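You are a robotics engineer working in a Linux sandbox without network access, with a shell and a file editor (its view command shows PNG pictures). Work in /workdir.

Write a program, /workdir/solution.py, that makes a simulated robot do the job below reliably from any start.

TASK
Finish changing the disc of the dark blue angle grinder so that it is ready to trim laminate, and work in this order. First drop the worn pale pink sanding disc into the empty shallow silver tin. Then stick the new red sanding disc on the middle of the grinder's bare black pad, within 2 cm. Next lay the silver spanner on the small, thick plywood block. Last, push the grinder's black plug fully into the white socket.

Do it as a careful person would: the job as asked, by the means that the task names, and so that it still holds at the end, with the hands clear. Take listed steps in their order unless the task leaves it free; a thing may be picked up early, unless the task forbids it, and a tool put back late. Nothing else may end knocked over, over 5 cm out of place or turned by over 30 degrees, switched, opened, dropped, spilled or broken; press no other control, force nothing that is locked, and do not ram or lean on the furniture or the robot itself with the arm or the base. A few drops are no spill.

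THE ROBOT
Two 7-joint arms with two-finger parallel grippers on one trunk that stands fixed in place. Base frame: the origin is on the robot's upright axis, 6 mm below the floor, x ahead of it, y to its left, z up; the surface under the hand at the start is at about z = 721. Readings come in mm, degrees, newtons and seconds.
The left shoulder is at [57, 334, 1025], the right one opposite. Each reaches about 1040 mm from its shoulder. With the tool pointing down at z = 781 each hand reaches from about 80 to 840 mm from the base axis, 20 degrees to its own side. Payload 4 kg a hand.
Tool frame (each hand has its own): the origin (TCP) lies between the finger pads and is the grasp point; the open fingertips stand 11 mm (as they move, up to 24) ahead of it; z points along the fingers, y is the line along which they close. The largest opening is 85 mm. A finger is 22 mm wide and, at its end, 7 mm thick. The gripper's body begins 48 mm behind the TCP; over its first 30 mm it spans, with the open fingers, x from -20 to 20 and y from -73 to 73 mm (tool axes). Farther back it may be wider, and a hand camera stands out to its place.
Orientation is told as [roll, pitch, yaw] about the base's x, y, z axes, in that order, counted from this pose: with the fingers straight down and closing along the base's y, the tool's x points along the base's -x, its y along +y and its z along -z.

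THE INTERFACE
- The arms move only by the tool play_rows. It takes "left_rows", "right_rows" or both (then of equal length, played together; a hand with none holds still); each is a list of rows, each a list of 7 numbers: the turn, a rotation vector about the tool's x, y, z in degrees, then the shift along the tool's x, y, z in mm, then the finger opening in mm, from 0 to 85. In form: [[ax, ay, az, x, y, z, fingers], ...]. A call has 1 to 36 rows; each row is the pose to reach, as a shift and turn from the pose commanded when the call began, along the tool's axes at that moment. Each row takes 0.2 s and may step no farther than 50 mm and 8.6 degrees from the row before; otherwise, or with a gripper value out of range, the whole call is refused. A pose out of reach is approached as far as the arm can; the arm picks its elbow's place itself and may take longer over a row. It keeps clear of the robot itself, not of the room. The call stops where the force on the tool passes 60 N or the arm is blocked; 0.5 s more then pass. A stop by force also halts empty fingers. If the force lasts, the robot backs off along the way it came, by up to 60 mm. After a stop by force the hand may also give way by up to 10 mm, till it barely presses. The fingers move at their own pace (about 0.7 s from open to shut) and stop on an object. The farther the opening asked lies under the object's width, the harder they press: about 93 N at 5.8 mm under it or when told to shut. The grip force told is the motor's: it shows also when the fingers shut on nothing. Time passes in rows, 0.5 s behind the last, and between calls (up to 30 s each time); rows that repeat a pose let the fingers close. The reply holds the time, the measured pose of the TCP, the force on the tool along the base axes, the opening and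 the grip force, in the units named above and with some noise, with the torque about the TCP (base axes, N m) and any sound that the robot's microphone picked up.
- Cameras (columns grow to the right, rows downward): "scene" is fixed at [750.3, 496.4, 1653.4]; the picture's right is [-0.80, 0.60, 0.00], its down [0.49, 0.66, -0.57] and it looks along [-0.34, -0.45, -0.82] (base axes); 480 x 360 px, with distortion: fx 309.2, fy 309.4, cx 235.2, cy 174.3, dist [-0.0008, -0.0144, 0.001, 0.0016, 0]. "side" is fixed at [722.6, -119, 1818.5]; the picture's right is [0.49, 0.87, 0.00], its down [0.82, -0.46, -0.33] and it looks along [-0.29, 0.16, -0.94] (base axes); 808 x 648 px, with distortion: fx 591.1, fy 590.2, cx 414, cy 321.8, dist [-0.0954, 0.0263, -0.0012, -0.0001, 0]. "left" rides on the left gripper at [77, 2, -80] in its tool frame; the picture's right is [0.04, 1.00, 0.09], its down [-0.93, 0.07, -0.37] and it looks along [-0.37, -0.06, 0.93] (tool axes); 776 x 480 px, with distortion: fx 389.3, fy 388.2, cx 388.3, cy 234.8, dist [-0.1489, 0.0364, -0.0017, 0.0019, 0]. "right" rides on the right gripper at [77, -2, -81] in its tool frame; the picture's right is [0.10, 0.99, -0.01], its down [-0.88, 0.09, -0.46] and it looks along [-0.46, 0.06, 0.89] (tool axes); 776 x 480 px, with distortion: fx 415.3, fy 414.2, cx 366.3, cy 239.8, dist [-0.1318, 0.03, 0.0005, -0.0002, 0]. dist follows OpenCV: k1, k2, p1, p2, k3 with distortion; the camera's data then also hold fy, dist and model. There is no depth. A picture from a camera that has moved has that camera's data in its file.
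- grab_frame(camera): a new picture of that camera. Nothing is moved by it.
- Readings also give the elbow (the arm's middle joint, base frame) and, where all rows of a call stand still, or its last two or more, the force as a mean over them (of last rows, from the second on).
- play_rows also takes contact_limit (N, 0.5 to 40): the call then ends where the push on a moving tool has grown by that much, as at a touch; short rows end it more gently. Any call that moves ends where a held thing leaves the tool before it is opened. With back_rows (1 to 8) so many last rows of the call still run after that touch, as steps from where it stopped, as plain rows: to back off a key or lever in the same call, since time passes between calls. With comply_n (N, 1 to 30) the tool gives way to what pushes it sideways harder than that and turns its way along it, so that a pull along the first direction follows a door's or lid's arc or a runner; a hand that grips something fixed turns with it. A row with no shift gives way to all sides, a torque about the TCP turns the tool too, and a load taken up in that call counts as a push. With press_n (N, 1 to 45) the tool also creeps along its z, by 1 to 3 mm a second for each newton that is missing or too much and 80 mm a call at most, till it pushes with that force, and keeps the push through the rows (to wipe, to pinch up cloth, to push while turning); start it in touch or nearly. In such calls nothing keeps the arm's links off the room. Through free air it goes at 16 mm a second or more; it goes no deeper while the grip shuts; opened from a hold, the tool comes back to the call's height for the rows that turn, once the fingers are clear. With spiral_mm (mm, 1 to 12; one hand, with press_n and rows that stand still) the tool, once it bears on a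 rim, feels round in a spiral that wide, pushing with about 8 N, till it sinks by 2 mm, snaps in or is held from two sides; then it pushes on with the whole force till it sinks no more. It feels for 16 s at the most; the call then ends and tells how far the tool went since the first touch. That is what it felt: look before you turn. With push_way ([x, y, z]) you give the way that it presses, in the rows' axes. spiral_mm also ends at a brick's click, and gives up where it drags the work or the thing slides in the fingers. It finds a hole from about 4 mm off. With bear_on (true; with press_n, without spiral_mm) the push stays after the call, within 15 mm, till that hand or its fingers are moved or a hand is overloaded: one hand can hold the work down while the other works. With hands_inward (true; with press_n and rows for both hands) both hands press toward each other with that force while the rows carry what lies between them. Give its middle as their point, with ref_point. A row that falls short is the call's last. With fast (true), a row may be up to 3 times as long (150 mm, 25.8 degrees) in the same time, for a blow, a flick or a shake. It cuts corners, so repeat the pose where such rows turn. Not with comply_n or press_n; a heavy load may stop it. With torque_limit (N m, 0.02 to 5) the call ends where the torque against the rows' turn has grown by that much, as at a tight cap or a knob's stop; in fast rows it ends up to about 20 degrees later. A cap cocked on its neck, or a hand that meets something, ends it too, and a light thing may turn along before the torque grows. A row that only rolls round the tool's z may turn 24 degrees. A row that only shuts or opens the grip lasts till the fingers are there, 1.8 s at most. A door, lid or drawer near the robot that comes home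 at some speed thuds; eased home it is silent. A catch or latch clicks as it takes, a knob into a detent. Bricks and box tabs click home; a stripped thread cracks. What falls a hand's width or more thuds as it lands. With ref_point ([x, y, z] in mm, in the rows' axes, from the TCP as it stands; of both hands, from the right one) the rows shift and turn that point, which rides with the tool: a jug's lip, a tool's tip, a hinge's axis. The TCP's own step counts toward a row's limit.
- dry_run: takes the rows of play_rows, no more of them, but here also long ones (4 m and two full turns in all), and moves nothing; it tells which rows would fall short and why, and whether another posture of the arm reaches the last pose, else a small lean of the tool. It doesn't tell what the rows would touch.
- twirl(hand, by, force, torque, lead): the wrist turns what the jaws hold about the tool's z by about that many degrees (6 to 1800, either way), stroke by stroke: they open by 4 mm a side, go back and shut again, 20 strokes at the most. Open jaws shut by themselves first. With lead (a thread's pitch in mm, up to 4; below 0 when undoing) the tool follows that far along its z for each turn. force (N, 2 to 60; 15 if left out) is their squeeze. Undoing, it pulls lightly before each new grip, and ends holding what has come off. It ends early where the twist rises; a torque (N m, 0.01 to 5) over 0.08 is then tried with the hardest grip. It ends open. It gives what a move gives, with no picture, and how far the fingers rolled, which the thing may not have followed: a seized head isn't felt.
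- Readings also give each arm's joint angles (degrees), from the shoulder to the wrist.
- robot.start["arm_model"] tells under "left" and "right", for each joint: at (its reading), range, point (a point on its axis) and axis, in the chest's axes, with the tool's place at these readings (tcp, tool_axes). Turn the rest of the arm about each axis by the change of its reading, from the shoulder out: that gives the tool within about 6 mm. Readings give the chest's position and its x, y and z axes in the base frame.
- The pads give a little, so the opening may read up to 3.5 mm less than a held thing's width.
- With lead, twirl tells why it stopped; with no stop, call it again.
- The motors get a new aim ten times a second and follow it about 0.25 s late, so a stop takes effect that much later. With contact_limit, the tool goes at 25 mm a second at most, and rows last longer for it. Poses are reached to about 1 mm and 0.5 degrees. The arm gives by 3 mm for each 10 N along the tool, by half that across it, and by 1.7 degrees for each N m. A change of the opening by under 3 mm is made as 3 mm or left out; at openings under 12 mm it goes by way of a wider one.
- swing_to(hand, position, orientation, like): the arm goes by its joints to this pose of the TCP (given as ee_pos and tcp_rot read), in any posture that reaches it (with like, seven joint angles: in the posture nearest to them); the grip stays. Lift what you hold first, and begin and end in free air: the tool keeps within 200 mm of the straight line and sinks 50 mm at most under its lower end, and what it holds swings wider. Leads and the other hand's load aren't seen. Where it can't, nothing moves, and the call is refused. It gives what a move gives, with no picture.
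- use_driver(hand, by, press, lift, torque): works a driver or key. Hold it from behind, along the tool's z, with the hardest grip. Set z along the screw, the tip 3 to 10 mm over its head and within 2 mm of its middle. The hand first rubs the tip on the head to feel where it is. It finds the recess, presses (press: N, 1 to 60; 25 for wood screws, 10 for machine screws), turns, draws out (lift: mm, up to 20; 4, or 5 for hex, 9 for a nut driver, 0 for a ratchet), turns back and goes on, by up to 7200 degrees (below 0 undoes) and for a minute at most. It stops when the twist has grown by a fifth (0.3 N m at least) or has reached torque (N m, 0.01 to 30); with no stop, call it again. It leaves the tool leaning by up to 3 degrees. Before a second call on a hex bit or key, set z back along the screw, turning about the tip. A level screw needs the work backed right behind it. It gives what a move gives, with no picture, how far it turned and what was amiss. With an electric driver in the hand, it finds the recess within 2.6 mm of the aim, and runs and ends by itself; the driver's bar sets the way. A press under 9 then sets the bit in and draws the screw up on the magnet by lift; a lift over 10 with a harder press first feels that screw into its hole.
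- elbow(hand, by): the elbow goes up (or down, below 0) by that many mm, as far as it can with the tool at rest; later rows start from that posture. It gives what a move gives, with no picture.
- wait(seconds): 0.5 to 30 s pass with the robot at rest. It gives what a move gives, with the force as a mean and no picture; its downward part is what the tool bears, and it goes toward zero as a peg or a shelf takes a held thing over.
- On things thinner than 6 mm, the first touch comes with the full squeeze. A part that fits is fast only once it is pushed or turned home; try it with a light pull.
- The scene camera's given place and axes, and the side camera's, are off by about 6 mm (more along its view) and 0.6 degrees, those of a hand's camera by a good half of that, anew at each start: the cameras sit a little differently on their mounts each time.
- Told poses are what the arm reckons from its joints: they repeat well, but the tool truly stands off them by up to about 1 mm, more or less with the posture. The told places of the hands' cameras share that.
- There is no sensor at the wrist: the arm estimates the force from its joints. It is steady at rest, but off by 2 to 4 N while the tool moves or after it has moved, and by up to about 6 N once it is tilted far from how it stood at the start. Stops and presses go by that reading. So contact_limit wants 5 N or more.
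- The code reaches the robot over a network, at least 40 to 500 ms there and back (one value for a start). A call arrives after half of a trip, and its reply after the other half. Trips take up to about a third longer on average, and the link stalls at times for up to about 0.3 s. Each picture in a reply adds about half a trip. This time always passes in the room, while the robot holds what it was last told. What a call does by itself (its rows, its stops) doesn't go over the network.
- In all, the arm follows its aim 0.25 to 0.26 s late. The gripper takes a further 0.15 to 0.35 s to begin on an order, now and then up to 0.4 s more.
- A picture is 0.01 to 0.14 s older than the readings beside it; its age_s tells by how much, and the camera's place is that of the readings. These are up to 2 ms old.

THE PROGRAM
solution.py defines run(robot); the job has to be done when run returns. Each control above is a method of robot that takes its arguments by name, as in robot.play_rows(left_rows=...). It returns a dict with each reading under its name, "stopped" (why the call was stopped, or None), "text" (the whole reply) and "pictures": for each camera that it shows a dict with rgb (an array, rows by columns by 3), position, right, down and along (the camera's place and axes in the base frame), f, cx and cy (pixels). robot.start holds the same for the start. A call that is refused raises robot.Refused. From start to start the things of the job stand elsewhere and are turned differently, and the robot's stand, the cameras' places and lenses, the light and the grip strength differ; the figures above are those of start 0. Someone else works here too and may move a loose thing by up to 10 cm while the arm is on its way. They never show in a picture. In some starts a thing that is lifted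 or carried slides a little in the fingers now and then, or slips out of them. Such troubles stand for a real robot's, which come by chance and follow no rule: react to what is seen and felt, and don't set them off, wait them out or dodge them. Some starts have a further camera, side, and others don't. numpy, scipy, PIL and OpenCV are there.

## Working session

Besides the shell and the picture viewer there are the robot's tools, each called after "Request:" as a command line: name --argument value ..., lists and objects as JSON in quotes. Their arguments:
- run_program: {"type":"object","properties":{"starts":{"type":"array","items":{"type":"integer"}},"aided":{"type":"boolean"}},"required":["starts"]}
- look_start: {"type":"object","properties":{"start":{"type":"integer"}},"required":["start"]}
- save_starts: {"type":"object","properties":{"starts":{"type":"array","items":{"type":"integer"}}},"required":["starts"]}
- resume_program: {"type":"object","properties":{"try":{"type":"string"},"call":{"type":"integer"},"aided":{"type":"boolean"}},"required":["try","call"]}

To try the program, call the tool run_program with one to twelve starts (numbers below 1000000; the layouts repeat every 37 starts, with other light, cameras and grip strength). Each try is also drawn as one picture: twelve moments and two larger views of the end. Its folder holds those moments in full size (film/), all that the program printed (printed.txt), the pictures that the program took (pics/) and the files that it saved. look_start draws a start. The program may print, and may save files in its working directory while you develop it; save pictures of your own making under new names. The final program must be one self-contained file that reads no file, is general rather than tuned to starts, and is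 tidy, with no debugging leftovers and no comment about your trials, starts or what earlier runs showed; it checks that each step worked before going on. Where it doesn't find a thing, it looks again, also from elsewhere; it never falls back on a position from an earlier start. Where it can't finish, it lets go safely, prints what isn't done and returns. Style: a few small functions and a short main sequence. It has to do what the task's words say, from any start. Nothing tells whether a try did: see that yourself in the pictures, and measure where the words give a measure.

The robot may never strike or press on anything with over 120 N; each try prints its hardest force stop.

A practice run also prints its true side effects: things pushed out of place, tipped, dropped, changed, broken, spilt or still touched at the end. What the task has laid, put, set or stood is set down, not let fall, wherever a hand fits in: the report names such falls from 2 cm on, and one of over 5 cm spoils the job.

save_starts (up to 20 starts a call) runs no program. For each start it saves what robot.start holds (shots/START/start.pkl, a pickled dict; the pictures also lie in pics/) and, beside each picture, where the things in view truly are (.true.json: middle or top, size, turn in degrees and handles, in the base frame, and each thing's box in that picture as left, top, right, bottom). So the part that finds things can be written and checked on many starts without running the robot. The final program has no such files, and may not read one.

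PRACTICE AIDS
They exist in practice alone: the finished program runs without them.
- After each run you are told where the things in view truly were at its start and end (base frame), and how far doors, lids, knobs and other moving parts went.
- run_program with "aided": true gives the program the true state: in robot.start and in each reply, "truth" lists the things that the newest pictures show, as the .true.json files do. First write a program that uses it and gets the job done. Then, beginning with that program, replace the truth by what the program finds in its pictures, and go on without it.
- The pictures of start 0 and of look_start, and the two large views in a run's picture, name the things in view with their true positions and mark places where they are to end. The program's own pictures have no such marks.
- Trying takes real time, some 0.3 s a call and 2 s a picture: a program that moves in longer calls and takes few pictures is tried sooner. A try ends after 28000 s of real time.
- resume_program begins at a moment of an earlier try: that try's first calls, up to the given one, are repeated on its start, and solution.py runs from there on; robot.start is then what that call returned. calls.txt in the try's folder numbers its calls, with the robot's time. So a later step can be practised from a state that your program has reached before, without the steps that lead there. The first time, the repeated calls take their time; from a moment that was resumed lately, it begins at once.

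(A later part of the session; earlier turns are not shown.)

```bash
cd /workdir && cat src/f_steps.py; cat dev/lg.sh dev/q.sh; cat dev/build.py; cat dev/logging.txt
```

```text
# ---------------------------------------------------------------- handling

HOVER = 18.0    # from this height the fingertips feel their way down, mm
DRAW = 14.0     # how much deeper the second hold on a disc is, mm


def edge_on(arm, place, way, pitch):
    """The pose with the fingers one above the other, pointing along a bearing and down by pitch."""
    return pose_at(place, way + 90 * arm.side, 90 - pitch, way)


def downward(arm, place, *yaws, rolls=(0, -10, 10, -20, 20)):
    """Poses that stand the fingertips on a place, either way round, upright or leaning, each with its cost."""
    for yaw, half_turn, pitch, roll in itertools.product(yaws, (0, 180), range(-48, 49, 12), rolls):
        axes = turn(UP * (yaw + half_turn)) @ turn([roll, 0, 0]) @ turn([0, pitch, 0]) @ FINGERS_DOWN
        tips = place + np.abs(axes[2]) @ [11, arm.width / 2 + 6, 0] * UP
        pose = by_point(pose_from(tips, axes, arm.side * 130))
        yield 1.5 * abs(pitch) + 2.5 * abs(roll) + abs(pose[5] - arm.pose[5]) / 40, pose


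def hovering(choices, extra=0):
    return [(cost + extra, [shifted(pose, 90 * UP), shifted(pose, HOVER * UP)]) for cost, pose in choices]


def land(arm, low):
    """Feel for the surface under a hovering pose and stop just above it."""
    touched = arm.touch(low) or arm.touch(shifted(low, -(HOVER + 12) * UP))
    log("land", touched, round(low[2] - HOVER - arm.pose[2], 1))
    if not touched or abs(low[2] - HOVER - arm.pose[2]) > 10:
        raise Trouble("the fingers did not land where they should")
    arm.go(shifted(arm.pose, 1.5 * UP))


def reach_over(shop, arm, place, shift, *yaws, but=()):
    """Bring the shut fingertips above a place from which they are to move on by shift; give the three poses."""
    arm.grip(0)
    return shop.travel(arm, [(cost, [shifted(pose, 60 * UP), pose, shifted(pose, shift)])
                             for cost, pose in downward(arm, place, *yaws)], *but)


def centred(thing, arm):
    """A thing in the tool's frame, once the fingers have shut on it."""
    load = thing.into_tool(arm.pose)
    return load._replace(place=load.place * [1, 0, 1])


def grasp(arm, load, least, most):
    arm.grip(0)
    if not least < arm.width < most:
        raise Trouble(f"the fingers missed the {load.kind.name}")
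    arm.load, arm.taken_at = load, arm.pose


def release(shop, arm, opening):
    shop.things[arm.load.kind] = arm.load.from_tool(arm.pose)
    arm.load = None
    arm.grip(opening)


# ------------------------------------------------------------------- discs

def take_disc(shop, arm, kind):
    """Pinch the disc where it overhangs, tipping it up about its far edge; draw it out and take a deeper hold."""
    def plan(disc):
        under = [post for post in shop.obstacles(arm, kind) if abs(post[3] - disc.place[2]) < 10]
        for way, pitch in itertools.product(range(-80, 91, 10), (5, 10, 14)):
            edge = disc.place - disc.radius * heading(way)
            depth = min(14, gaps(edge + np.outer([-11, 0, 11], heading(way + 90)), under).min() - 1.5)
            if depth > 5:
                rise = (2 * disc.radius - depth) * np.sin(np.radians(pitch)) + 2
                pinch = by_point(edge_on(arm, edge + depth * heading(way), way, pitch), [0, arm.side * rise, TIP])
                before = shifted(pinch, -45 * heading(way))
                yield 12 * (14 - depth) + 3 * pitch, [shifted(before, 110 * UP), before, pinch, shifted(pinch, 60 * UP)]

    _, before, pinch, lifted = shop.approach(arm, kind, plan, 45)
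    disc, way = shop.things[kind], unit((pinch - before)[:3])
    arm.opening = opening = 2 * (by_point(pinch, -TIP * UP)[2] - disc.place[2]) + 20
    arm.go(before)
    arm.go(pinch, step=8)
    far_edge = (disc.place + disc.radius * way - pinch[:3]) @ axes_of(pinch)[:, 2]
    load = disc._replace(place=(far_edge - disc.radius) * UP, axes=turn([90, 0, 0]))
    grasp(arm, load, 0.4, 5)
    arm.go(shifted(pinch, -DRAW * way), step=5)
    release(shop, arm, opening - 8)
    arm.go(pinch, step=5)
    grasp(arm, load._replace(place=load.place - DRAW * UP), 0.4, 5)
    arm.go(lifted, step=12)


def drop_disc(shop, arm):
    """Stand the disc steeply in the tin, near its far wall, and let it fall flat."""
    def plan(tin):
        for way, pitch in itertools.product(range(-75, 76, 15), (60, 50)):
            edge = np.r_[tin.place[:2], shop.bench + 17] + (tin.radius - 20) * heading(way)
            pose = by_point(edge_on(arm, edge, way, pitch), arm.load.place + arm.load.radius * UP)
            yield abs(way) / 10 + 2 * (60 - pitch), [shifted(pose, 65 * UP), pose]

    above, low = shop.approach(arm, TIN, plan)
    if arm.touch(low) or not has_stayed(shop.things[TIN], [shop.look(arm)]):
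        arm.go(above)
        if apart(shop.things[TIN], shop.inspect(arm, TIN)) > 5:
            raise Trouble("the tin has been moved")
        above, low = shop.travel(arm, plan(shop.things[TIN]))
        arm.touch(low)
    release(shop, arm, 40)
    arm.go(above)


def in_tin(shop, arm, disc):
    return apart(disc, shop.things[TIN]) < 130 and disc.place[2] < shop.bench + 35 and apart(disc, shop.recheck(arm, TIN)) < 35


def lay_disc(shop, arm):
    """Set the disc's far edge on the pad, lower its near edge and draw the fingers out."""
    radius = arm.load.radius

    def plan(pad):
        for way, pitch in itertools.product(range(-70, 51, 10), (25, 32, 40)):
            far = pad.place + (radius - 2) * heading(way)
            landed = by_point(edge_on(arm, far + 6 * UP, way, pitch), arm.load.place + radius * UP)
            lowered = by_point(edge_on(arm, far - 2 * radius * heading(way) + 12 * UP, way, pitch), [0, arm.side * 7, 13])
            yield abs(way + 10) / 4 + pitch - 25, [shifted(landed, 70 * UP), landed, lowered, shifted(lowered, -30 * heading(way))]

    above, landed, lowered, out = shop.approach(arm, PAD, plan)
    arm.go(shifted(landed, 12 * UP), step=20)
    arm.go(landed, step=4)
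    release(shop, arm, 14)
    arm.touch(lowered)
    arm.go(at_height(out, arm.pose[2] + 1), shifted(out, 100 * UP))


def on_pad(shop, arm, disc):
    pad = shop.things[PAD]
    log("on pad", (disc.place - pad.place).round(1))
    return apart(disc, pad) < pad.radius and abs(disc.place[2] - pad.place[2]) < 12


def nudge_disc(shop, arm):
    """Push the disc's overhanging edge in with the shut fingertips, stopping just short of the pad."""
    disc, pad = shop.things[NEW], shop.things[PAD]
    way = bearing(pad.place - disc.place)
    above, start, end = reach_over(shop, arm, disc.place - (disc.radius + 26) * heading(way) - 9 * UP,
                                   (apart(disc, pad) + 13) * heading(way), way, but=(NEW, PAD))
    arm.go(start, step=12)
    arm.touch(end, 8)
    arm.go(start, above, step=12)


def centre_disc(shop, arm):
    with contextlib.suppress(NoWay):
        for _ in range(3):
            if apart(shop.things[NEW], shop.things[PAD]) > 8:
                nudge_disc(shop, arm)
                shop.inspect(arm, NEW)
    if apart(shop.things[NEW], shop.things[PAD]) > 19:
        raise Trouble("the disc is not in the middle of the pad")


def press_disc(shop, arm):
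    """Press the disc's middle firmly onto the pad with the shut fingertips."""
    arm.grip(0)
    above, low = shop.travel(arm, hovering(downward(arm, shop.things[NEW].place, 0, 60, 120)))
    land(arm, low)
    arm.press(35, 10)
    log("pressed", arm.pose - low)
    arm.go(above)


# ----------------------------------------------------------------- spanner

def astride(arm, spanner, shift):
    return downward(arm, spanner.place + shift - SPANNER.height * UP, bearing(spanner.axes[:, 0]), rolls=(0, -7, 7))


def drag_spanner(shop, arm):
    """Slide the spanner under the shut fingertips to a place where the hand can take it."""
    spanner, posts = shop.things[SPANNER], shop.obstacles(arm)
    outline, holds = spanner.outline()[0] + 10 * UP, []
    for far, way in itertools.product((60, 110), heading(np.arange(90, 271, 20))):
        if gaps(np.linspace(outline + 20 * way, outline + far * way, 5), posts).min() > 3:
            holds += hovering(astride(arm, spanner, far * way))
    _, (_, hold) = arm.choose(holds, posts, shop.bench)
    shift = (by_point(hold, -TIP * UP)[:3] - spanner.place) * [1, 1, 0]
    above, low, _ = reach_over(shop, arm, spanner.place + HOVER * UP, shift, 0, 45, 90, 135)
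    land(arm, low)
    arm.press(10, 5)
    arm.press(10, 25, shift)
    arm.go(shifted(above, shift))
    shop.inspect(arm, SPANNER)


def take_spanner(shop, arm, kind):
    """Feel for the bench with the fingers astride the shank, then shut them."""
    def plan(spanner):
        for along in (0, -30, 30):
            yield from hovering(astride(arm, spanner, along * spanner.axes[:, 0]), abs(along))

    try:
        above, low = shop.approach(arm, kind, plan, 48)
    except NoWay:
        drag_spanner(shop, arm)
        above, low = shop.approach(arm, kind, plan, 48)
    land(arm, low)
    arm.grip(22)
    arm.touch(shifted(arm.pose, -10 * UP))
    grasp(arm, centred(shop.things[kind], arm), 6, 20)
    arm.go(above, step=15)


def lay_spanner(shop, arm):
    """Set the spanner down on the middle of the block, if possible level and along it."""
    def holds(block):
        for aslant, roll, pitch in itertools.product(range(0, 360, 15), (0, -12, 12, -24, 24), (0, -7, 7)):
            axes = block.axes @ turn([0, 0, aslant]) @ turn([roll, pitch, 0]) @ arm.load.axes.T
            pose = pose_from(block.place + (SPANNER.height + abs(pitch) / 2) * UP, axes, arm.side * 130)
            yield abs(wrap(aslant, 180)) / 3 + 2 * abs(roll) + 4 * abs(pitch), by_point(pose, arm.load.place)

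    above, low = shop.approach(arm, BLOCK, lambda block: hovering(holds(block)))
    land(arm, low)
    release(shop, arm, 35)
    arm.go(above)


def on_block(shop, arm, spanner):
    if apart(spanner, shop.things[BLOCK]) > 130 or spanner.place[2] < shop.bench + 12:
        return False
    block = shop.recheck(arm, BLOCK)
    log("on block", ((spanner.place - block.place) @ block.axes).round(1))
    return (np.abs((spanner.place - block.place) @ block.axes[:, :2]) < np.multiply([40, 25], block.scale)).all()


# -------------------------------------------------------------------- plug

def over_socket(socket, load, pose):
    """Tool poses that hold the plug's pins just above the holes, each with how far it twists the cord."""
    for flip in (1, -1):
        axes = socket.axes * [flip, flip, 1] @ load.axes.T
        over = by_point(pose_from(socket.place + (30 * load.scale + 7) * UP, axes, pose[5]), load.place)
        yield abs(over[5] - pose[5]), over


def take_plug(shop, arm, kind):
    """Grip the plug across its width, in such a way that the arm can also bring it upright over the socket."""
    def plan(plug):
        for half_turn, pitch, roll in itertools.product((0, 180), (0, -15, 15, -30, 30, -45, 45), (0, -12, 12, -24, 24)):
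            axes = plug.axes @ turn([0, roll, 0]) @ turn([pitch, 0, 0]) @ turn([0, 0, 90 + half_turn]) @ FINGERS_DOWN
            tips = plug.place + (11 * abs(heading(pitch)[1]) - 7 * plug.scale) / heading(pitch)[0] * -axes[:, 2]
            pose = by_point(pose_from(tips, axes, arm.side * 130))
            back = shifted(pose, -45 * axes[:, 2])
            for twist, over in over_socket(shop.things[SOCKET], plug.into_tool(pose), pose):
                cost = abs(pitch) + 2 * abs(roll) + twist / 4 + np.linalg.norm(pose[3:5]) / 2
                yield cost, [shifted(back, 70 * UP), back, pose, at_height(pose, shop.bench + 170), shifted(over, 60 * UP), over]

    shop.inspect(arm, SOCKET)
    _, back, pose, lifted, _, _ = shop.approach(arm, kind, plan, 50 * shop.scale)
    arm.go(back, step=20)
    arm.touch(pose)
    plug = shop.things[kind]
    grasp(arm, centred(plug, arm), 29 * plug.scale, 41 * plug.scale)
    arm.go(lifted, step=15)


def insert(arm, over):
    """Feel the pins into the holes and push till the plug is home; tell whether they went in."""
    arm.go(over, step=10)
    arm.go(over)
    replies = [arm.press(15, 5, spiral_mm=7)]
    log("spiral", (arm.pose - over)[:3].round(1))
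    if replies[0]["stopped"] or over[2] - arm.pose[2] > 11:
        replies.append(arm.press(45, 12))
    log("press", (arm.pose - over)[:3].round(1))
    if over[2] - arm.pose[2] < 17:
        arm.go(at_height(arm.pose, over[2]), step=10)
        return False
    if not any(reply.get("heard") for reply in replies):
        arm.play([shifted(arm.pose, -3 * UP)] * 4)
        log("TROUBLE", "no snap")
    arm.press(2, 4)
    return True


def push_plug(shop, arm):
    """Insert the plug as it is held, or else tipped either way, since it may have turned between the fingers."""
    above, over = shop.travel(arm, [(twist, [shifted(over, 40 * UP), over])
                                    for twist, over in over_socket(shop.things[SOCKET], arm.load, arm.pose)])
    log("in hand", shop.look(arm) and 0, arm.load.from_tool(arm.pose).place.round(1))
    pins = arm.load.place - 30 * arm.load.axes[:, 2]
    for tilt in (0, 9, -9):
        tipped = pose_from(by_point(over, -pins)[:3], axes_of(over) @ turn([0, tilt, 0]), over[5])
        if insert(arm, by_point(tipped, pins)):
            release(shop, arm, 60)
            return arm.go(shifted(above, 40 * UP))
    arm.go(above)
    put_back(shop, arm)
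    raise Trouble("the pins did not find the holes")


def in_socket(shop, arm, plug):
    off = plug.place - shop.things[SOCKET].place
    log("in socket", off.round(1), plug.axes[:, 2].round(2))
    return np.linalg.norm(off[:2]) < 5 and off[2] < 11 * plug.scale + 7


# ----------------------------------------------------------------- the job

def put_back(shop, arm):
    """Set the load down where it was taken."""
    pose = arm.taken_at
    shop.travel(arm, [(0, [shifted(pose, 70 * UP), pose])])
    arm.touch(pose)
    release(shop, arm, arm.width + 20)
    away = by_point(pose, 45 * UP)
    arm.haven = shifted(away, 70 * UP)
    arm.go(away, arm.haven, step=15)


def back_off(shop, arm):
    """After trouble: note a lost load, free the fingers and return to free air."""
    if arm.load:
        arm.grip(0)
        if arm.width < 0.4:
            release(shop, arm, 45)
    else:
        arm.grip(np.clip(arm.width + 5, 45, WIDE))
    if arm.haven is not None:
        arm.go(arm.haven, step=15)


def bring(shop, arm, kind, take, put, arrived):
    """Take a thing and put it in its place, till it is seen there; give the arm that saw it."""
    why = "it did not get there"
    for tries_left in range(5, -1, -1):
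        try:
            if not arm.load:
                shop.park(shop.other(arm))
                if arrived(shop, arm, shop.inspect(arm, kind)):
                    return arm
                if not tries_left:
                    break
                take(shop, arm, kind)
            put(shop, arm)
        except (Trouble, shop.robot.Refused) as trouble:
            why = trouble
            log("TROUBLE", kind.name, why)
            back_off(shop, arm)
            if isinstance(trouble, NoWay):
                if arm.load:
                    put_back(shop, arm)
                arm = shop.other(arm)
    raise Trouble(why)


def bin_worn_disc(shop):
    far = np.linalg.norm((shop.things[TIN].place - shop.left.pivots[1])[:2]) > 820
    bring(shop, shop.right if far else shop.left, WORN, take_disc, drop_disc, in_tin)


def fit_new_disc(shop):
    arm = bring(shop, shop.left, NEW, take_disc, lay_disc, on_pad)
    centre_disc(shop, arm)
    press_disc(shop, arm)


def put_spanner_away(shop):
    shop.park(shop.left)
    bring(shop, shop.left, SPANNER, take_spanner, lay_spanner, on_block)


def plug_in(shop):
    bring(shop, shop.right, PLUG, take_plug, push_plug, in_socket)


def stand_clear(shop):
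    for arm in shop.arms:
        with contextlib.suppress(Trouble, shop.robot.Refused):
            if arm.load:
                put_back(shop, arm)
            if shop.things:
                shop.park(arm)


STEPS = [("finding the things", Shop.survey), ("worn disc into the tin", bin_worn_disc),
         ("new disc onto the pad", fit_new_disc), ("spanner onto the block", put_spanner_away),
         ("plug into the socket", plug_in)]


def run(robot):
    shop = Shop(robot)
    for index, (_, step) in enumerate(STEPS):
        try:
            step(shop)
        except (Trouble, robot.Refused) as trouble:
            print(f"Not done: {', '.join(name for name, _ in STEPS[index:])} ({trouble}).")
            break
    stand_clear(shop)
# lg.sh RUN START from-picture to-picture [exclude regex]
awk -v a=$3 -v b=$4 '{p=substr($3,2)+0; if(p>=a&&p<=b) print}' /workdir/runs/$(printf %03d $1)_start$2/log.txt | grep -vE "${5:-zzzz}" | sed -E 's/stopped in row ([0-9]+) \([a-z]+ hand\): /r\1 /; s/the force on the tool changed.*/touch/; s/; the commanded.*//; s/np.float(32|64)//g; s/ +/ /g; s/\. / /g; s/\.\]/]/g' | cut -c1-170
# q.sh RUN START regex-from N exclude
awk -v r="$3" '$0~r{f=1} f' /workdir/runs/$(printf %03d $1)_start$2/log.txt | grep -vE "${5:-zzzz}" | head -$4 | sed -E 's/stopped in row ([0-9]+) \([a-z]+ hand\): /r\1 /; s/the force on the tool changed.*/touch/; s/; the commanded.*//; s/np.float(32|64)//g; s/ +/ /g; s/\. / /g; s/\.\]/]/g' | cut -c1-170
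import glob,sys,re
s=''.join(open(f).read() for f in sorted(glob.glob('/workdir/src/[a-z]_*.py')))
if 'final' in sys.argv: s=''.join(l for l in s.splitlines(True) if not (l.strip().startswith('log(') or l.rstrip().endswith('# log')))
else: s+=open('/workdir/dev/logging.txt').read()+''.join(open(f).read() for f in sys.argv[1:])
compile(s,'s','exec'); open('/workdir/solution.py','w').write(s); print(len(s.splitlines()),'lines')


import pickle, time
_LOG=open('log.txt','w'); _SHOTS=[]; _T={'t':0}; _TRUTH={}
np.set_printoptions(suppress=True,linewidth=200)
def log(*a):
    print('%5.0f c%d p%d'%(_T['t'],_T.get('n',0),len(_SHOTS)),*a,file=_LOG,flush=True)
    if a[0]=='TROUBLE': print(' '.join(map(str,a[1:]))[:110])
_look=Shop.look
def _look2(self,arm):
    r=self.robot.grab_frame(camera=arm.hand); p=r['pictures'][arm.hand]; _T['n']=_T.get('n',0)+1
    for t in r.get('truth') or []:
        o=_TRUTH.get(t['name']); _TRUTH[t['name']]=t
        if o and 'centre' in t and t['name'] not in('grinder cord','laminate chip') and np.abs(np.subtract(t['centre'],o['centre'])).max()>2:
            log('   truth',t['name'],o['centre'],'->',t['centre'],'yaw',t.get('yaw'),'tilt',t.get('tilt'))
    for a in self.arms:
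        if a.load: log('   load',a.load.from_tool(a.pose).place.round(1),'w',a.width)
    _SHOTS.append(dict({k:v for k,v in p.items() if k!='rgb'},hand=arm.hand,pose=arm.pose.copy(),width=arm.width,err=arm.camera_error,truth=dict(_TRUTH),
        arms={a.hand:(a.pose.copy(),a.width,a.load and tuple(a.load[1:]),a.load and a.load.kind.name,a.joints,getattr(a,'taken_at',None),a.opening) for a in self.arms},bench=self.bench,stands={k.name:tuple(t[1:]) for k,t in self.stands.items()},things={k.name:tuple(t[1:]) for k,t in self.things.items()}))
    pickle.dump(_SHOTS,open('meta.pkl','wb'))
    return View(arm,p)
Shop.look=_look2
_read=Arm.read
def _read2(self,reply):
    _read(self,reply); _T['t']=reply['time_s']; _T['n']=_T.get('n',-2)+1
    if reply.get('stopped') or reply.get('heard') or (self.load and abs(self.width-_T.get('w',0))>.25):
        log('   .',self.hand,self.pose.round(1),'w',self.width,'F',reply[self.hand+'_ft_force'],reply.get('heard') or '',(reply.get('stopped') or '')[:150])
    _T['w']=self.width
    return reply
_grasp=grasp
def grasp(arm,*a):
    try: _grasp(arm,*a)
    finally: log('   grasp',arm.pose.round(1),'w',arm.width)
Arm.read=_read2
```

```bash
cd /workdir && ls runs | tail -15; sh dev/q.sh 34 92 "pressed" 90 "find glue|load|choose"
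```

```text
031_start74
032_start76
033_start76
034_start75
034_start76
034_start77
034_start89
034_start90
034_start91
034_start92
034_start93
034_start94
034_start95
034_start98
034_start99
 276 c123 p38 pressed [ 9.05229349 0.09754092 -26.67390628 -0.77597284 -2.32586254 -0.31880424]
 300 c133 p41 find spanner 3 [728.6 -16.5 770.8] 0.34 0.65 scale 1.06
 306 c136 p42 stayed spanner [ 0.7 -0.2] 0.57
 317 c138 p42  left [724 -16.4 791.4 0.4 -12.1 2.7] w 48.4 F [0.0, 0.6, 0.9] r13 touch
 317 c138 p42 land True 1.2
 322 c141 p42  left [723.7 -16.7 793.8 0.1 -12.5 2.6] w 22.3 F [-0.1, -0.1, 0.7] r5 touch
 324 c142 p42 grasp [724.3 -17 796.9 0.2 -12.2 2.7] w 0.0
 324 c142 p42 TROUBLE spanner the fingers missed the spanner
 339 c151 p45 find spanner 3 [796 -67.2 770.8] 0.18 0.35 scale 1.00
 339 c151 p45 find spanner 3 [664.7 -48.5 770.7] 0.15 0.12 scale 1.02
 339 c151 p45 find spanner 3 [719 -40.1 789 ] 0.15 0.14 scale 1.11
 347 c154 p45 truth new coarse disc [567.0, 71.0, 843.0] -> [761.0, 371.0, 872.0] yaw 33.0 tilt 0
 347 c154 p45 truth spanner [727.0, -16.0, 771.0] -> [796.0, -72.0, 771.0] yaw 154.0 tilt 1
 396 c188 p63 find spanner 18 [ 702.8 -418.1 788.7] 0.25 0.29 scale 1.07
 396 c188 p63 find spanner 18 [ 682.9 -511.2 770.8] 0.25 0.34 scale 1.07
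 396 c188 p63 find spanner 18 [652 236.9 770.7] 0.22 0.27 scale 1.02
 396 c188 p63 TROUBLE spanner the spanner is not to be seen
 423 c197 p66 find spanner 3 [795.7 -67.3 770.8] 0.19 0.30 scale 1.00
 423 c197 p66 find spanner 3 [709.8 -46 789 ] 0.16 0.15 scale 1.02
 423 c197 p66 find spanner 3 [655.1 -63.4 770.7] 0.15 0.11 scale 1.12
 486 c235 p84 find spanner 18 [ 686.2 -518 771 ] 0.26 0.51 scale 1.01
 486 c235 p84 find spanner 18 [ 702.7 -411.9 788.7] 0.24 0.25 scale 1.02
 486 c235 p84 find spanner 18 [800.6 -67.3 770.5] 0.22 0.43 scale 1.01
 486 c235 p84 TROUBLE spanner the left arm has no free way there
 506 c243 p87 find spanner 3 [ 682.9 -513.8 788.9] 0.19 0.12 scale 1.01
 506 c243 p87 find spanner 3 [ 721.1 -621 770.8] 0.17 0.11 scale 1.01
 506 c243 p87 find spanner 3 [ 696.4 -464.7 770.7] 0.15 0.14 scale 1.02
 565 c281 p105 find spanner 18 [ 686 -518.5 771 ] 0.25 0.44 scale 1.01
 565 c281 p105 find spanner 18 [ 704 -415.3 788.7] 0.25 0.27 scale 1.07
 565 c281 p105 find spanner 18 [652.2 236.1 770.5] 0.22 0.27 scale 1.02
 582 c287 p108 find spanner 3 [ 681.5 -516.1 788.8] 0.20 0.12 scale 1.01
 582 c287 p108 find spanner 3 [ 722 -621.5 770.8] 0.17 0.13 scale 1.01
 582 c287 p108 find spanner 3 [ 701.1 -461.4 770.8] 0.16 0.09 scale 1.01
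 582 c287 p108 find spanner 18 [ 712.4 -397.5 770.9] 0.24 0.24 scale 1.01
 582 c287 p108 find spanner 18 [652.2 236.1 770.5] 0.22 0.27 scale 1.02
 582 c287 p108 find spanner 18 [706.5 511 770.6] 0.22 0.33 scale 1.01
 582 c287 p108 TROUBLE spanner the spanner is not to be seen
 602 c295 p111 find spanner 3 [ 682.8 -506.8 788.8] 0.22 0.15 scale 1.12
 602 c295 p111 find spanner 3 [ 692.7 -455.1 788.9] 0.14 0.11 scale 1.01
 602 c295 p111 find spanner 3 [ 667.4 -558.1 770.7] 0.13 0.15 scale 1.01
 659 c333 p129 find spanner 18 [ 684.1 -516.9 771 ] 0.26 0.40 scale 1.01
 659 c333 p129 find spanner 18 [ 701.4 -414.1 788.7] 0.25 0.24 scale 1.07
 659 c333 p129 find spanner 18 [652.1 235.4 770.4] 0.22 0.27 scale 1.02
 659 c333 p129 TROUBLE spanner the spanner is not to be seen
 680 c341 p132 find spanner 3 [ 681.2 -515.6 788.8] 0.22 0.15 scale 1.01
 680 c341 p132 find spanner 3 [ 694.3 -462.6 788.9] 0.19 0.11 scale 1.02
 680 c341 p132 find spanner 3 [ 717.2 -623.1 770.8] 0.17 0.11 scale 1.01
 739 c379 p150 find spanner 18 [ 701.8 -414.4 788.7] 0.25 0.23 scale 1.06
 739 c379 p150 find spanner 18 [ 673.1 -497.5 788.7] 0.24 0.33 scale 1.07
 739 c379 p150 find spanner 18 [651.7 236.4 770.5] 0.22 0.25 scale 1.02
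 739 c379 p150 TROUBLE spanner the spanner is not to be seen
```

```bash
cd /workdir && cat dev/pics.py; cat dev/lab.py; python3 dev/pics.py 34_92 41,42,43,44 2
```

```text
import sys
from common import *
run=sorted(glob.glob(f'/workdir/runs/*_start{sys.argv[1]}' if '_' not in sys.argv[1] else '/workdir/runs/%03d_start%d'%tuple(map(int,sys.argv[1].split('_')))))[-1]
fs=[f for f in sorted(glob.glob(run+'/pics/*.png')) if not os.path.basename(f).startswith('000')]
idx=[i for a in sys.argv[2].split(',') for i in (range(int(a.split('-')[0]),int(a.split('-')[1])+1) if '-' in a else [int(a)]) if i<len(fs)]
cols=int(sys.argv[3]) if len(sys.argv)>3 else 3
print(run,len(fs),'pictures'); w=min(776,1560//cols)
sheet([cv2.imread(fs[i])[:,:,::-1] for i in idx],cols,'/tmp/a.png',[f'{i}:'+os.path.basename(fs[i])[:-4] for i in idx],(w,w*480//776))
from common import *
import sys,time
np.set_printoptions(suppress=True,linewidth=200,precision=2)
LOG={}
def log(k,*a): LOG[k]=a
for f in sorted(glob.glob('/workdir/src/[a-z]_*.py')): exec(compile(open(f).read(),f,'exec'))
class FA:
    def __init__(s,h): s.hand=h; s.camera_error=np.zeros(6)
def ids(): return [int(a) for a in sys.argv[1:] if a.isdigit()] or sorted(int(os.path.basename(f)[:-4]) for f in glob.glob('/workdir/data/*.pkl'))
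def data(s,cal=True):
    S=pickle.load(open(f'/workdir/data/{s}.pkl','rb')); arms={h:FA(h) for h in('left','right')}; V=[]
    cf=f'/workdir/data/{s}.cal'; c=pickle.load(open(cf,'rb')) if cal and os.path.exists(cf) else None
    for p in S:
        a=arms[p['hand']]; a.pose=p['pose']; a.width=p['width']; p['rgb']=cv2.imdecode(p['png'],1)
        if c: a.camera_error=c[p['hand']]
        v=View(a,p); v.tag=p['tag']; v.rgb=p['rgb']; v.truth=p['truth']; v.pose=p['pose']; v.pic=p; V.append(v)
    sv=[v for v in V if v.tag=='survey']
    if not c:
        z=calibrate(sv,list(arms.values())); c={h:a.camera_error for h,a in arms.items()}; c['z']=z; pickle.dump(c,open(cf,'wb'))
        for v in V: v.correct(v.arm.camera_error)
    return sv,V,sv[-1].truth,c['z']
def top(t): return np.array(t['top'] if 'top' in t else [*t['centre'][:2],t['foot_top_z'][1]],float)
def posts(T,z,skip=()):
    P=[]
    for n in ('used sanding disc','new coarse disc','shallow tin','wood stain tin','small wax polish tin','cut-off glue bottle'):
        if n in T and n not in skip: t=T[n]; P.append([*t['centre'][:2],t['foot_top_z'][0],t['foot_top_z'][1],t['size'][0]/2+3])
    return P
def draw(v,f,half=55,out=240,rgb=None):
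    u,w=v.project(f.place); h=half*v.lens[0,0]/((f.place-v.place)@v.axes[:,2]); k=out/(2*h)
    im=cv2.warpAffine(v.rgb,np.array([[k,0,out/2-k*u],[0,k,out/2-k*w]]),(out,out),flags=cv2.INTER_CUBIC)
    P,_,off,st=trace_edges(f,v,1)
    for p,o,a in zip((v.project(P)-[u,w])*k+out/2,off,st): cv2.circle(im,(int(p[0]+.5),int(p[1]+.5)),1,(0,255,0) if a>.5 and abs(o)<1.2 else (255,0,0),-1)
    return im
def rundir(r):
    return sorted(glob.glob(f'/workdir/runs/*_start{r}' if '_' not in str(r) else '/workdir/runs/%03d_start%d'%tuple(map(int,r.split('_')))))[-1]
def meta(r): return pickle.load(open(rundir(r)+'/meta.pkl','rb'))
def rviews(r,idx=None):
    run=rundir(r); S=meta(r)
    fs=[f for f in sorted(glob.glob(run+'/pics/*.png'),key=lambda f:int(os.path.basename(f).split('_')[0])) if not os.path.basename(f).startswith('000')]
    V=[]
    for i in (range(len(S)) if idx is None else idx):
        p=S[i]; a=FA(p['hand']); a.pose=p['pose']; a.width=p['width']
        a.camera_error=next((q['err'] for q in S[i:] if q['hand']==p['hand'] and q['bench']),p['err'])
        p['rgb']=cv2.imread(fs[i])[:,:,::-1].copy(); v=View(a,p); v.rgb=p['rgb']; v.truth=p['truth']; v.pose=p['pose']; v.pic=p; v.i=i; V.append(v)
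    return V
def rect(v,place,axes,half,pitch):
    y,x=np.mgrid[half[1]:-half[1]:-pitch,-half[0]:half[0]:pitch]
    P=place+x[...,None]*axes[:,0]+y[...,None]*axes[:,1]
    return cv2.remap(v.rgb,v.project(P).astype(np.float32),None,cv2.INTER_CUBIC)
/workdir/runs/034_start92 150 pictures
```

View /tmp/a.png

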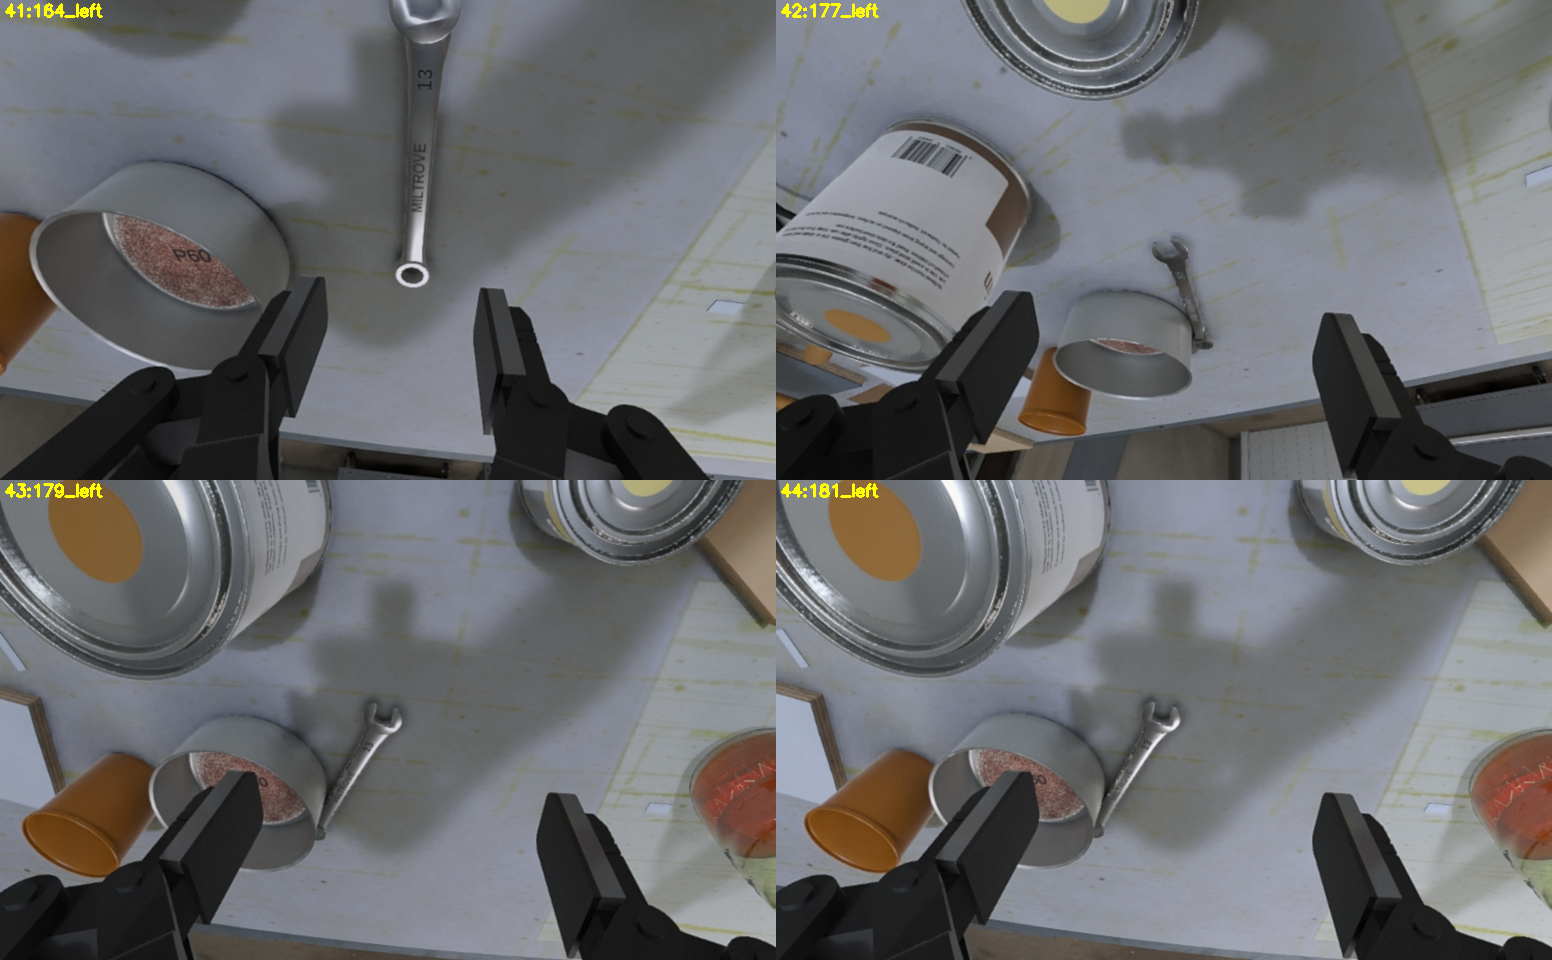

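```bash
cd /workdir && sh dev/q.sh 34 77 "pressed" 110 "find glue|  load"
```

```text
 241 c110 p35 pressed [ 7.61530708 -0.05692145 -26.57063017 0.04715999 -2.13476763 0.18182286]
 242 c111 p35 choose left [ 420 480 1140 0 -0 70] cost 0 gap 41 (18) play 25
 251 c114 p35 choose left [713 31 950 7 -19 20] cost 74 gap 16 (17) play 19
 257 c116 p36 choose left [713 31 950 7 -19 20] cost 60 gap 26 (17) play 35
 259 c118 p37 choose left [713 31 950 7 -19 20] cost 65 gap 26 (17) play 35
 262 c120 p38 find spanner 3 [818.5 73 801.3] 0.34 0.66 scale 1.15
 264 c121 p38 choose left [720 18 915 -1 -7 80] cost 28 gap 13 (18) play 14
 268 c122 p38 choose left [809 69 906 9 -24 178] cost 113 gap 3 (18) play 19
 284 c125 p38  left [809.3 69.3 828.2 9.6 -23.9 178 ] w 0.0 F [-0.6, -0.1, 0.5] r13 touch
 284 c125 p38 land True 0.2
 296 c130 p38 choose left [713 35 950 7 -19 20] cost 85 gap 12 (17) play 36
 302 c132 p39 choose left [713 35 950 7 -19 20] cost 60 gap 22 (17) play 36
 304 c134 p40 choose left [713 35 950 7 -19 20] cost 65 gap 22 (17) play 36
 306 c136 p41 find spanner 3 [817.6 76.5 801.3] 0.34 0.51 scale 1.09
 306 c136 p41 find spanner 3 [828.2 127 801.3] 0.18 0.30 scale 1.04
 309 c137 p41 TROUBLE spanner the left arm has no free way there
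 311 c139 p41 choose left [ 420 480 1140 0 -0 70] cost 5 gap 28 (18) play 18
 317 c140 p41 choose right [712 38 950 7 -19 20] cost 107 gap 9 (17) play 27
 323 c142 p42 choose right [712 38 950 7 -19 20] cost 76 gap 19 (17) play 26
 325 c144 p43 choose right [ 761 -21 950 17 -10 -300] cost 65 gap 10 (5) play 18
 338 c147 p43 truth new coarse disc [570.0, 77.0, 878.0] -> [742.0, 401.0, 905.0] yaw 92.0 tilt 0
 338 c147 p43 truth spanner [819.0, 72.0, 802.0] -> [823.0, 70.0, 802.0] yaw -96.0 tilt 1
 338 c147 p44 find spanner 3 [821.3 70 801.9] 0.37 0.56 scale 1.15
 341 c148 p44 choose right [812 27 917 35 -12 -97] cost 122 gap 21 (0) play 7
 349 c150 p45 stayed spanner [-1.2 -4.5] 0.43
 360 c152 p45  right [811.9 26.7 824.6 34.7 -11.7 -97 ] w 48.4 F [0.4, -0.4, 1.1] r15 touch
 360 c152 p45 land True 2.7
 364 c155 p45  right [811.8 26.5 825.3 34.7 -11.8 -97 ] w 22.4 F [1.1, 0.6, 0.7] r6 touch
 366 c156 p45 grasp [811.8 26.5 825.3 34.7 -11.8 -97 ] w 15.5
 368 c157 p45 TROUBLE spanner the right arm has no free way there
 400 c159 p45 choose right [812 26 895 35 -12 -97] cost 82 gap 3 (0) play 10
 414 c163 p45 choose right [ 420 -480 1140 0 -0 -70] cost 0 gap 31 (5) play 25
 423 c166 p45 choose left [716 31 952 7 -19 20] cost 79 gap 15 (17) play 33
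 429 c168 p46 choose left [716 31 952 7 -19 20] cost 60 gap 25 (17) play 34
 431 c170 p47 choose left [716 31 952 7 -19 20] cost 65 gap 25 (17) play 34
 434 c172 p48 find spanner 3 [821.6 71.1 801.4] 0.35 0.64 scale 1.15
 436 c173 p48 choose left [723 17 915 -1 -7 79] cost 39 gap 10 (18) play 11
 439 c174 p48 choose left [812 67 906 9 -24 178] cost 99 gap 6 (18) play 17
 456 c177 p48  left [812 67.4 828.2 9.6 -23.9 177.9] w 0.0 F [1.6, -0.3, 1.9] r14 touch
 456 c177 p48 land True 0.2
 468 c182 p48 choose left [716 33 950 7 -19 20] cost 78 gap 14 (17) play 34
 474 c184 p49 choose left [716 33 950 7 -19 20] cost 60 gap 24 (17) play 34
 476 c186 p50 choose left [716 33 950 7 -19 20] cost 65 gap 24 (17) play 34
 478 c188 p51 find spanner 3 [805.3 63.3 820 ] 0.36 0.65 scale 1.04
 481 c189 p51 TROUBLE spanner the left arm has no free way there
 483 c191 p51 choose left [ 420 480 1140 0 -0 70] cost 5 gap 28 (18) play 18
 491 c193 p51 choose right [700 25 969 7 -19 20] cost 98 gap 11 (18) play 26
 497 c195 p52 choose right [ 749 -34 969 17 -10 -300] cost 81 gap 18 (5) play 22
 509 c198 p53 choose right [700 25 969 7 -19 20] cost 55 gap 11 (18) play 24
 521 c201 p54 find spanner 3 [824.4 69 801.6] 0.44 0.58 scale 1.16
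 524 c202 p54 choose right [820 52 915 47 -13 -96] cost 129 gap 6 (15) play 14
 530 c204 p55 stayed spanner [-2.8 -5 ] 0.37
 532 c205 p55 choose right [719 31 951 7 -19 20] cost 94 gap 14 (18) play 25
 538 c207 p56 choose right [719 31 951 7 -19 20] cost 76 gap 26 (17) play 25
 540 c209 p57 choose right [719 31 951 7 -19 20] cost 49 gap 26 (17) play 25
 543 c211 p58 find spanner 3 [824.5 70.2 801.3] 0.37 0.69 scale 1.15
 546 c212 p58 choose right [814 27 917 34 -13 -98] cost 119 gap 20 (18) play 7
 551 c214 p59 stayed spanner [-1.7 -4.8] 0.4
 563 c216 p59  right [814.8 26.6 824.7 34.1 -12.7 -98.7] w 48.4 F [-0.6, 0.0, 0.6] r14 touch
 563 c216 p59 land True 2.0
 567 c219 p59  right [814.5 27.3 825.2 34.1 -12.7 -98.6] w 22.4 F [0.8, 1.0, 0.0] r6 touch
 569 c220 p59 grasp [814.7 27.3 825.3 34.1 -12.7 -98.6] w 15.5
 570 c221 p59  right [813.9 27.7 881.4 34.1 -12.7 -98.6] w 0.0 F [0.4, 0.5, -0.8] r5 the held thing left the tool
 570 c221 p59 TROUBLE spanner r5 the held thing left the tool
 576 c225 p59 choose right [ 665 12 1061 7 -19 20] cost 124 gap 14 (6) play 25
 585 c227 p60 choose right [ 665 12 1061 7 -19 20] cost 92 gap 32 (18) play 28
 587 c229 p61 choose right [ 740 -78 1061 17 -10 -300] cost 59 gap 26 (18) play 11
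 598 c232 p62 find spanner 3 [824.5 72 801 ] 0.42 0.55 scale 1.09
 601 c233 p62 choose right [814 29 916 34 -13 -99] cost 120 gap 20 (0) play 7
 608 c235 p63 stayed spanner [ 0.6 -1.3] 0.48
 620 c237 p63  right [813.4 29.1 824.6 34.6 -12.8 -98.8] w 48.0 F [-0.9, 0.3, 0.9] r15 touch
 620 c237 p63 land True 1.7
 624 c240 p63  right [813.6 28.8 825.2 34.6 -12.9 -98.8] w 22.0 F [0.8, 1.0, 0.7] r5 touch
 626 c241 p63 grasp [813.6 28.9 825.2 34.6 -12.8 -98.7] w 0.0
 626 c241 p63 TROUBLE spanner the fingers missed the spanner
 631 c244 p63 choose right [719 34 950 7 -19 20] cost 98 gap 13 (17) play 24
 637 c246 p64 choose right [719 34 950 7 -19 20] cost 76 gap 23 (17) play 24
 639 c248 p65 choose right [719 34 950 7 -19 20] cost 49 gap 23 (17) play 24
 642 c250 p66 find spanner 3 [767.1 57.9 801.3] 0.29 0.29 scale 1.03
 642 c250 p66 find spanner 3 [826.7 158.4 801.4] 0.19 0.23 scale 1.04
 642 c250 p66 find spanner 3 [761.8 111 801.3] 0.14 0.23 scale 1.04
 642 c250 p66 choose right [ 420 -480 1140 0 -0 -70] cost 0 gap 27 (5) play 24
 650 c253 p66 truth spanner [825.0, 68.0, 802.0] -> [755.0, 52.0, 802.0] yaw -89.0 tilt 1
 701 c287 p84 find spanner 18 [754.8 53 801.5] 0.48 0.66 scale 1.13
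 701 c287 p84 choose right [649 15 950 7 -19 20] cost 26 gap 22 (5) play 15
 715 c289 p85 choose right [642 53 950 0 -20 0] cost 66 gap 19 (18) play 48
 718 c291 p86 choose right [642 53 950 0 -20 0] cost 100 gap 23 (18) play 48
 720 c293 p87 find spanner 3 [755.5 52.8 801.3] 0.39 0.67 scale 1.09
 720 c293 p87 choose right [ 420 -480 1140 0 -0 -70] cost 2 gap 17 (5) play 25
```

```bash
cd /workdir && sh dev/q.sh 34 75 "pressed" 42 "find glue|  load"; echo; sh dev/q.sh 34 89 "pressed" 28 "find glue|  load|choose"; echo;  sh dev/q.sh 34 95 "pressed" 28 "find glue|  load|choose"
```

```text
 309 c112 p35 pressed [ 9.54559195 0.6490073 -24.56167634 0.65215211 -2.15976266 -0.39039945]
 311 c113 p35 choose left [ 420 480 1140 0 -0 70] cost 0 gap 25 (18) play 25
 323 c116 p35 choose left [694 10 898 -9 -5 120] cost 25 gap 41 (18) play 19
 330 c118 p36 choose left [629 -16 886 3 -4 40] cost 4 gap 60 (18) play 36
 335 c120 p37 choose left [616 53 886 -2 -5 -20] cost 5 gap 21 (18) play 27
 340 c122 p38 find spanner 3 [668.3 25.7 711.7] 0.36 0.45 scale 0.97
 340 c122 p38 find spanner 3 [589.1 75.1 727.9] 0.18 0.16 scale 0.92
 343 c123 p38 choose left [668 26 822 0 -0 13] cost 1 gap 18 (0) play 32
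 346 c125 p39 stayed spanner [ 0.1 -0.1] 0.49
 358 c127 p39  left [668.3 25.6 732.4 -0.2 -0 13.3] w 48.3 F [-0.7, -1.3, 2.9] r12 touch
 358 c127 p39 land True -0.7
 363 c130 p39  left [668.9 25.9 735.3 -0.2 -0 13.3] w 22.5 F [-1.0, -1.4, 3.2] r4 touch
 365 c131 p39 grasp [668 25.4 735.7 -0.2 -0 13.2] w 13.2
 368 c132 p39 choose left [444 202 843 0 0 264] cost 3 gap 18 (18) play 26
 373 c133 p39  left [580.5 94.4 887.1 0.2 0.3 111.2] w 0.0 F [1.6, -1.2, 1.6] thud r16 the held thing left the tool
 373 c133 p39 TROUBLE spanner r16 the held thing left the tool
 378 c136 p39 choose left [ 569 25 1036 5 -1 80] cost 18 gap 34 (18) play 20
 382 c138 p39 truth spanner [680.0, 30.0, 714.0] -> [602.0, 124.0, 722.0] yaw 121.0 tilt 90
 382 c138 p40 choose left [ 527 49 1036 3 -4 40] cost 4 gap 137 (18) play 30
 386 c140 p41 choose left [ 515 118 1036 -2 -5 -20] cost 4 gap 94 (18) play 24
 390 c142 p42 find spanner 3 [619.8 117.3 711.4] 0.23 0.44 scale 0.93
 390 c142 p42 find spanner 3 [494.2 152.6 711.5] 0.16 0.24 scale 0.92
 390 c142 p42 find spanner 3 [559.9 145.5 711.4] 0.12 0.12 scale 1.02
 394 c143 p42 choose left [633 90 821 0 -0 115] cost 77 gap 7 (18) play 44
 399 c145 p43 stayed spanner [-2.6 0.8] 0.3
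 402 c146 p43 choose left [608 48 884 5 -1 80] cost 20 gap 28 (18) play 41
 406 c148 p44 choose left [534 45 952 3 -4 40] cost 21 gap 69 (18) play 43
 410 c150 p45 choose left [554 141 884 -2 -5 -20] cost 2 gap 34 (18) play 27
 414 c152 p46 find spanner 3 [609.8 131.8 711.5] 0.22 0.30 scale 0.92
 414 c152 p46 find spanner 3 [641.4 68.1 711.4] 0.14 0.21 scale 0.92
 414 c152 p46 find spanner 3 [547.5 153.2 711.4] 0.13 0.10 scale 0.93
 414 c152 p46 choose left [ 420 480 1140 0 -0 70] cost 0 gap 46 (18) play 24
 489 c189 p64 find spanner 18 [608.5 118.1 712.4] 0.27 0.64 scale 1.00
 489 c189 p64 find spanner 18 [494.5 200.2 727.4] 0.25 0.32 scale 0.92
 489 c189 p64 find spanner 18 [ 661.4 -444.9 727.7] 0.24 0.40 scale 0.92
 489 c189 p64 choose left [543 142 885 -2 -5 -20] cost 5 gap 44 (18) play 14
 502 c191 p65 choose left [596 49 885 5 -1 80] cost 18 gap 38 (18) play 42
 508 c193 p66 choose left [644 57 885 4 2 120] cost 2 gap 26 (18) play 33
 512 c195 p67 find spanner 3 [604 132 711.3] 0.22 0.33 scale 1.01
 512 c195 p67 find spanner 3 [639.6 63.6 711.4] 0.16 0.23 scale 1.02
 512 c195 p67 find spanner 3 [494.9 166 727.9] 0.15 0.22 scale 0.93
 512 c195 p67 find spanner 18 [494.5 200.2 727.4] 0.25 0.32 scale 0.92

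 267 c112 p35 pressed [ 9.26636301 0.59381228 -20.67040603 0.20455377 -1.29928861 0.20226903]
 291 c121 p38 find spanner 3 [707.1 34.1 695.2] 0.29 0.52 scale 1.01
 298 c124 p39 stayed spanner [-0.1 1.1] 0.48
 310 c126 p39  left [707.1 34.4 714.5 0.2 -0.1 96.9] w 48.0 F [-0.1, 0.3, 1.7] r13 touch
 310 c126 p39 land True 0.7
 314 c129 p39  left [707.9 34.4 717.2 -0 0.1 96.9] w 22.0 F [-0.8, 1.8, 0.4] r4 touch
 316 c130 p39 grasp [708 34.2 717.4 -0 0.1 97 ] w 12.4
 324 c132 p39  left [458.8 249.9 821 -0 -0.3 193.2] w 12.0 F [-1.1, 0.3, -1.0] 
 324 c133 p39 truth spanner [706.0, 39.0, 697.0] -> [452.0, 247.0, 799.0] yaw -166.0 tilt 2
 324 c133 p40 stayed plywood block [ 0.8 -0.2] 0.56
 332 c134 p40  left [459.3 251 755.1 -0.2 0.2 192.2] w 0.0 F [0.7, 2.3, -1.9] r35 the held thing left the tool
 332 c134 p40 land True -22.6
 332 c134 p40 TROUBLE spanner the fingers did not land where they should
 342 c140 p40 truth spanner [452.0, 247.0, 799.0] -> [457.0, 181.0, 699.0] yaw -174.0 tilt 2
 350 c144 p43 find spanner 3 [456.9 181.4 695.8] 0.22 0.59 scale 0.98
 350 c144 p43 find spanner 3 [557.6 228.1 694.9] 0.20 0.16 scale 0.97
 350 c144 p43 find spanner 3 [458.4 290.2 711 ] 0.16 0.22 scale 0.92
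 362 c150 p46 find spanner 3 [546.7 231.1 695 ] 0.23 0.20 scale 0.97
 362 c150 p46 find spanner 3 [458.8 182.8 695.6] 0.22 0.53 scale 0.98
 362 c150 p46 find spanner 3 [509 172.5 711.3] 0.13 0.18 scale 0.92
 368 c153 p47 stayed spanner [-3.8 -1.2] 0.74
 379 c155 p47  left [460.3 179.2 727.2 7.3 0.6 185.7] w 48.4 F [-1.1, -0.2, 2.3] r8 touch
 379 c155 p47 land True -8.1
 383 c158 p47  left [460.5 179.8 731.5 7.1 0.4 185.7] w 22.4 F [0.6, 0.7, 1.2] r3 touch
 385 c159 p47 grasp [459.7 179.4 732.8 7.1 0.4 185.7] w 0.0
 385 c159 p47 TROUBLE spanner the fingers missed the spanner
 394 c164 p47 truth spanner [457.0, 181.0, 699.0] -> [458.0, 172.0, 699.0] yaw -169.0 tilt 2
 394 c164 p47 truth plywood block [459.0, 251.0, 701.0] -> [461.0, 246.0, 701.0] yaw -169.0 tilt 0

 244 c109 p35 pressed [ 9.19221877 -0.17531363 -21.26952067 0.90720713 -1.785209 -0.19825449]
 275 c119 p38 find spanner 3 [744.8 100.3 703.5] 0.39 0.57 scale 0.95
 282 c122 p39 stayed spanner [-0.9 -1.1] 0.6
 294 c124 p39  left [745.3 103.4 726.2 -7 1.5 167 ] w 47.7 F [0.5, -0.1, -0.6] r14 touch
 294 c124 p39 land True 0.8
 298 c127 p39  left [745.6 103.4 727.4 -7 2 167 ] w 21.7 F [-1.1, -0.3, -0.7] r4 touch
 300 c128 p39 grasp [746.6 103 730.4 -7.1 1.8 167 ] w 0.0
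 300 c128 p39 TROUBLE spanner the fingers missed the spanner
 310 c133 p39 truth spanner [745.0, 100.0, 705.0] -> [752.0, 117.0, 705.0] yaw -179.0 tilt 1
 325 c138 p42 find spanner 3 [752 117.6 703.8] 0.46 0.54 scale 0.96
 332 c141 p43 stayed spanner [-1.8 -0.5] 0.59
 344 c143 p43  left [752.9 120.3 726.2 -7 0.1 181.1] w 48.5 F [1.1, -0.9, -0.1] r14 touch
 344 c143 p43 land True 1.1
 348 c146 p43  left [752.9 120.5 727.2 -7 0.1 181.1] w 22.4 F [1.0, -1.1, -0.5] r4 touch
 350 c147 p43 grasp [753.5 120.2 730.5 -7.1 -0.2 181.1] w 0.0
 350 c147 p43 TROUBLE spanner the fingers missed the spanner
 359 c152 p43 truth spanner [752.0, 117.0, 705.0] -> [752.0, 136.0, 705.0] yaw -177.0 tilt 1
 367 c156 p46 find spanner 3 [752.5 136.3 704.6] 0.40 0.61 scale 0.97
 372 c159 p47 stayed spanner [-0.2 -0.1] 0.67
 384 c161 p47  left [752.4 135.8 722.9 0 -0 3.3] w 48.1 F [1.3, -0.3, 0.2] r14 touch
 384 c161 p47 land True 1.7
 388 c164 p47  left [753 135.8 725.6 0 -0 3.3] w 22.0 F [0.4, -0.9, -0.5] r5 touch
 390 c165 p47 grasp [753.1 135.8 725.9 0 -0 3.3] w 12.0
 398 c168 p47 truth spanner [752.0, 136.0, 705.0] -> [417.0, 249.0, 810.0] yaw -153.0 tilt 1
 398 c168 p48 stayed plywood block [ 0.3 -0.2] 0.57
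 409 c170 p48  left [417.6 249.2 741.6 0 -0.1 27 ] w 12.0 F [0.9, 0.4, 0.1] r11 touch
 409 c170 p48 land True -0.5
 418 c176 p48 truth spanner [417.0, 249.0, 810.0] -> [417.0, 248.0, 721.0] yaw -152.0 tilt 1
```

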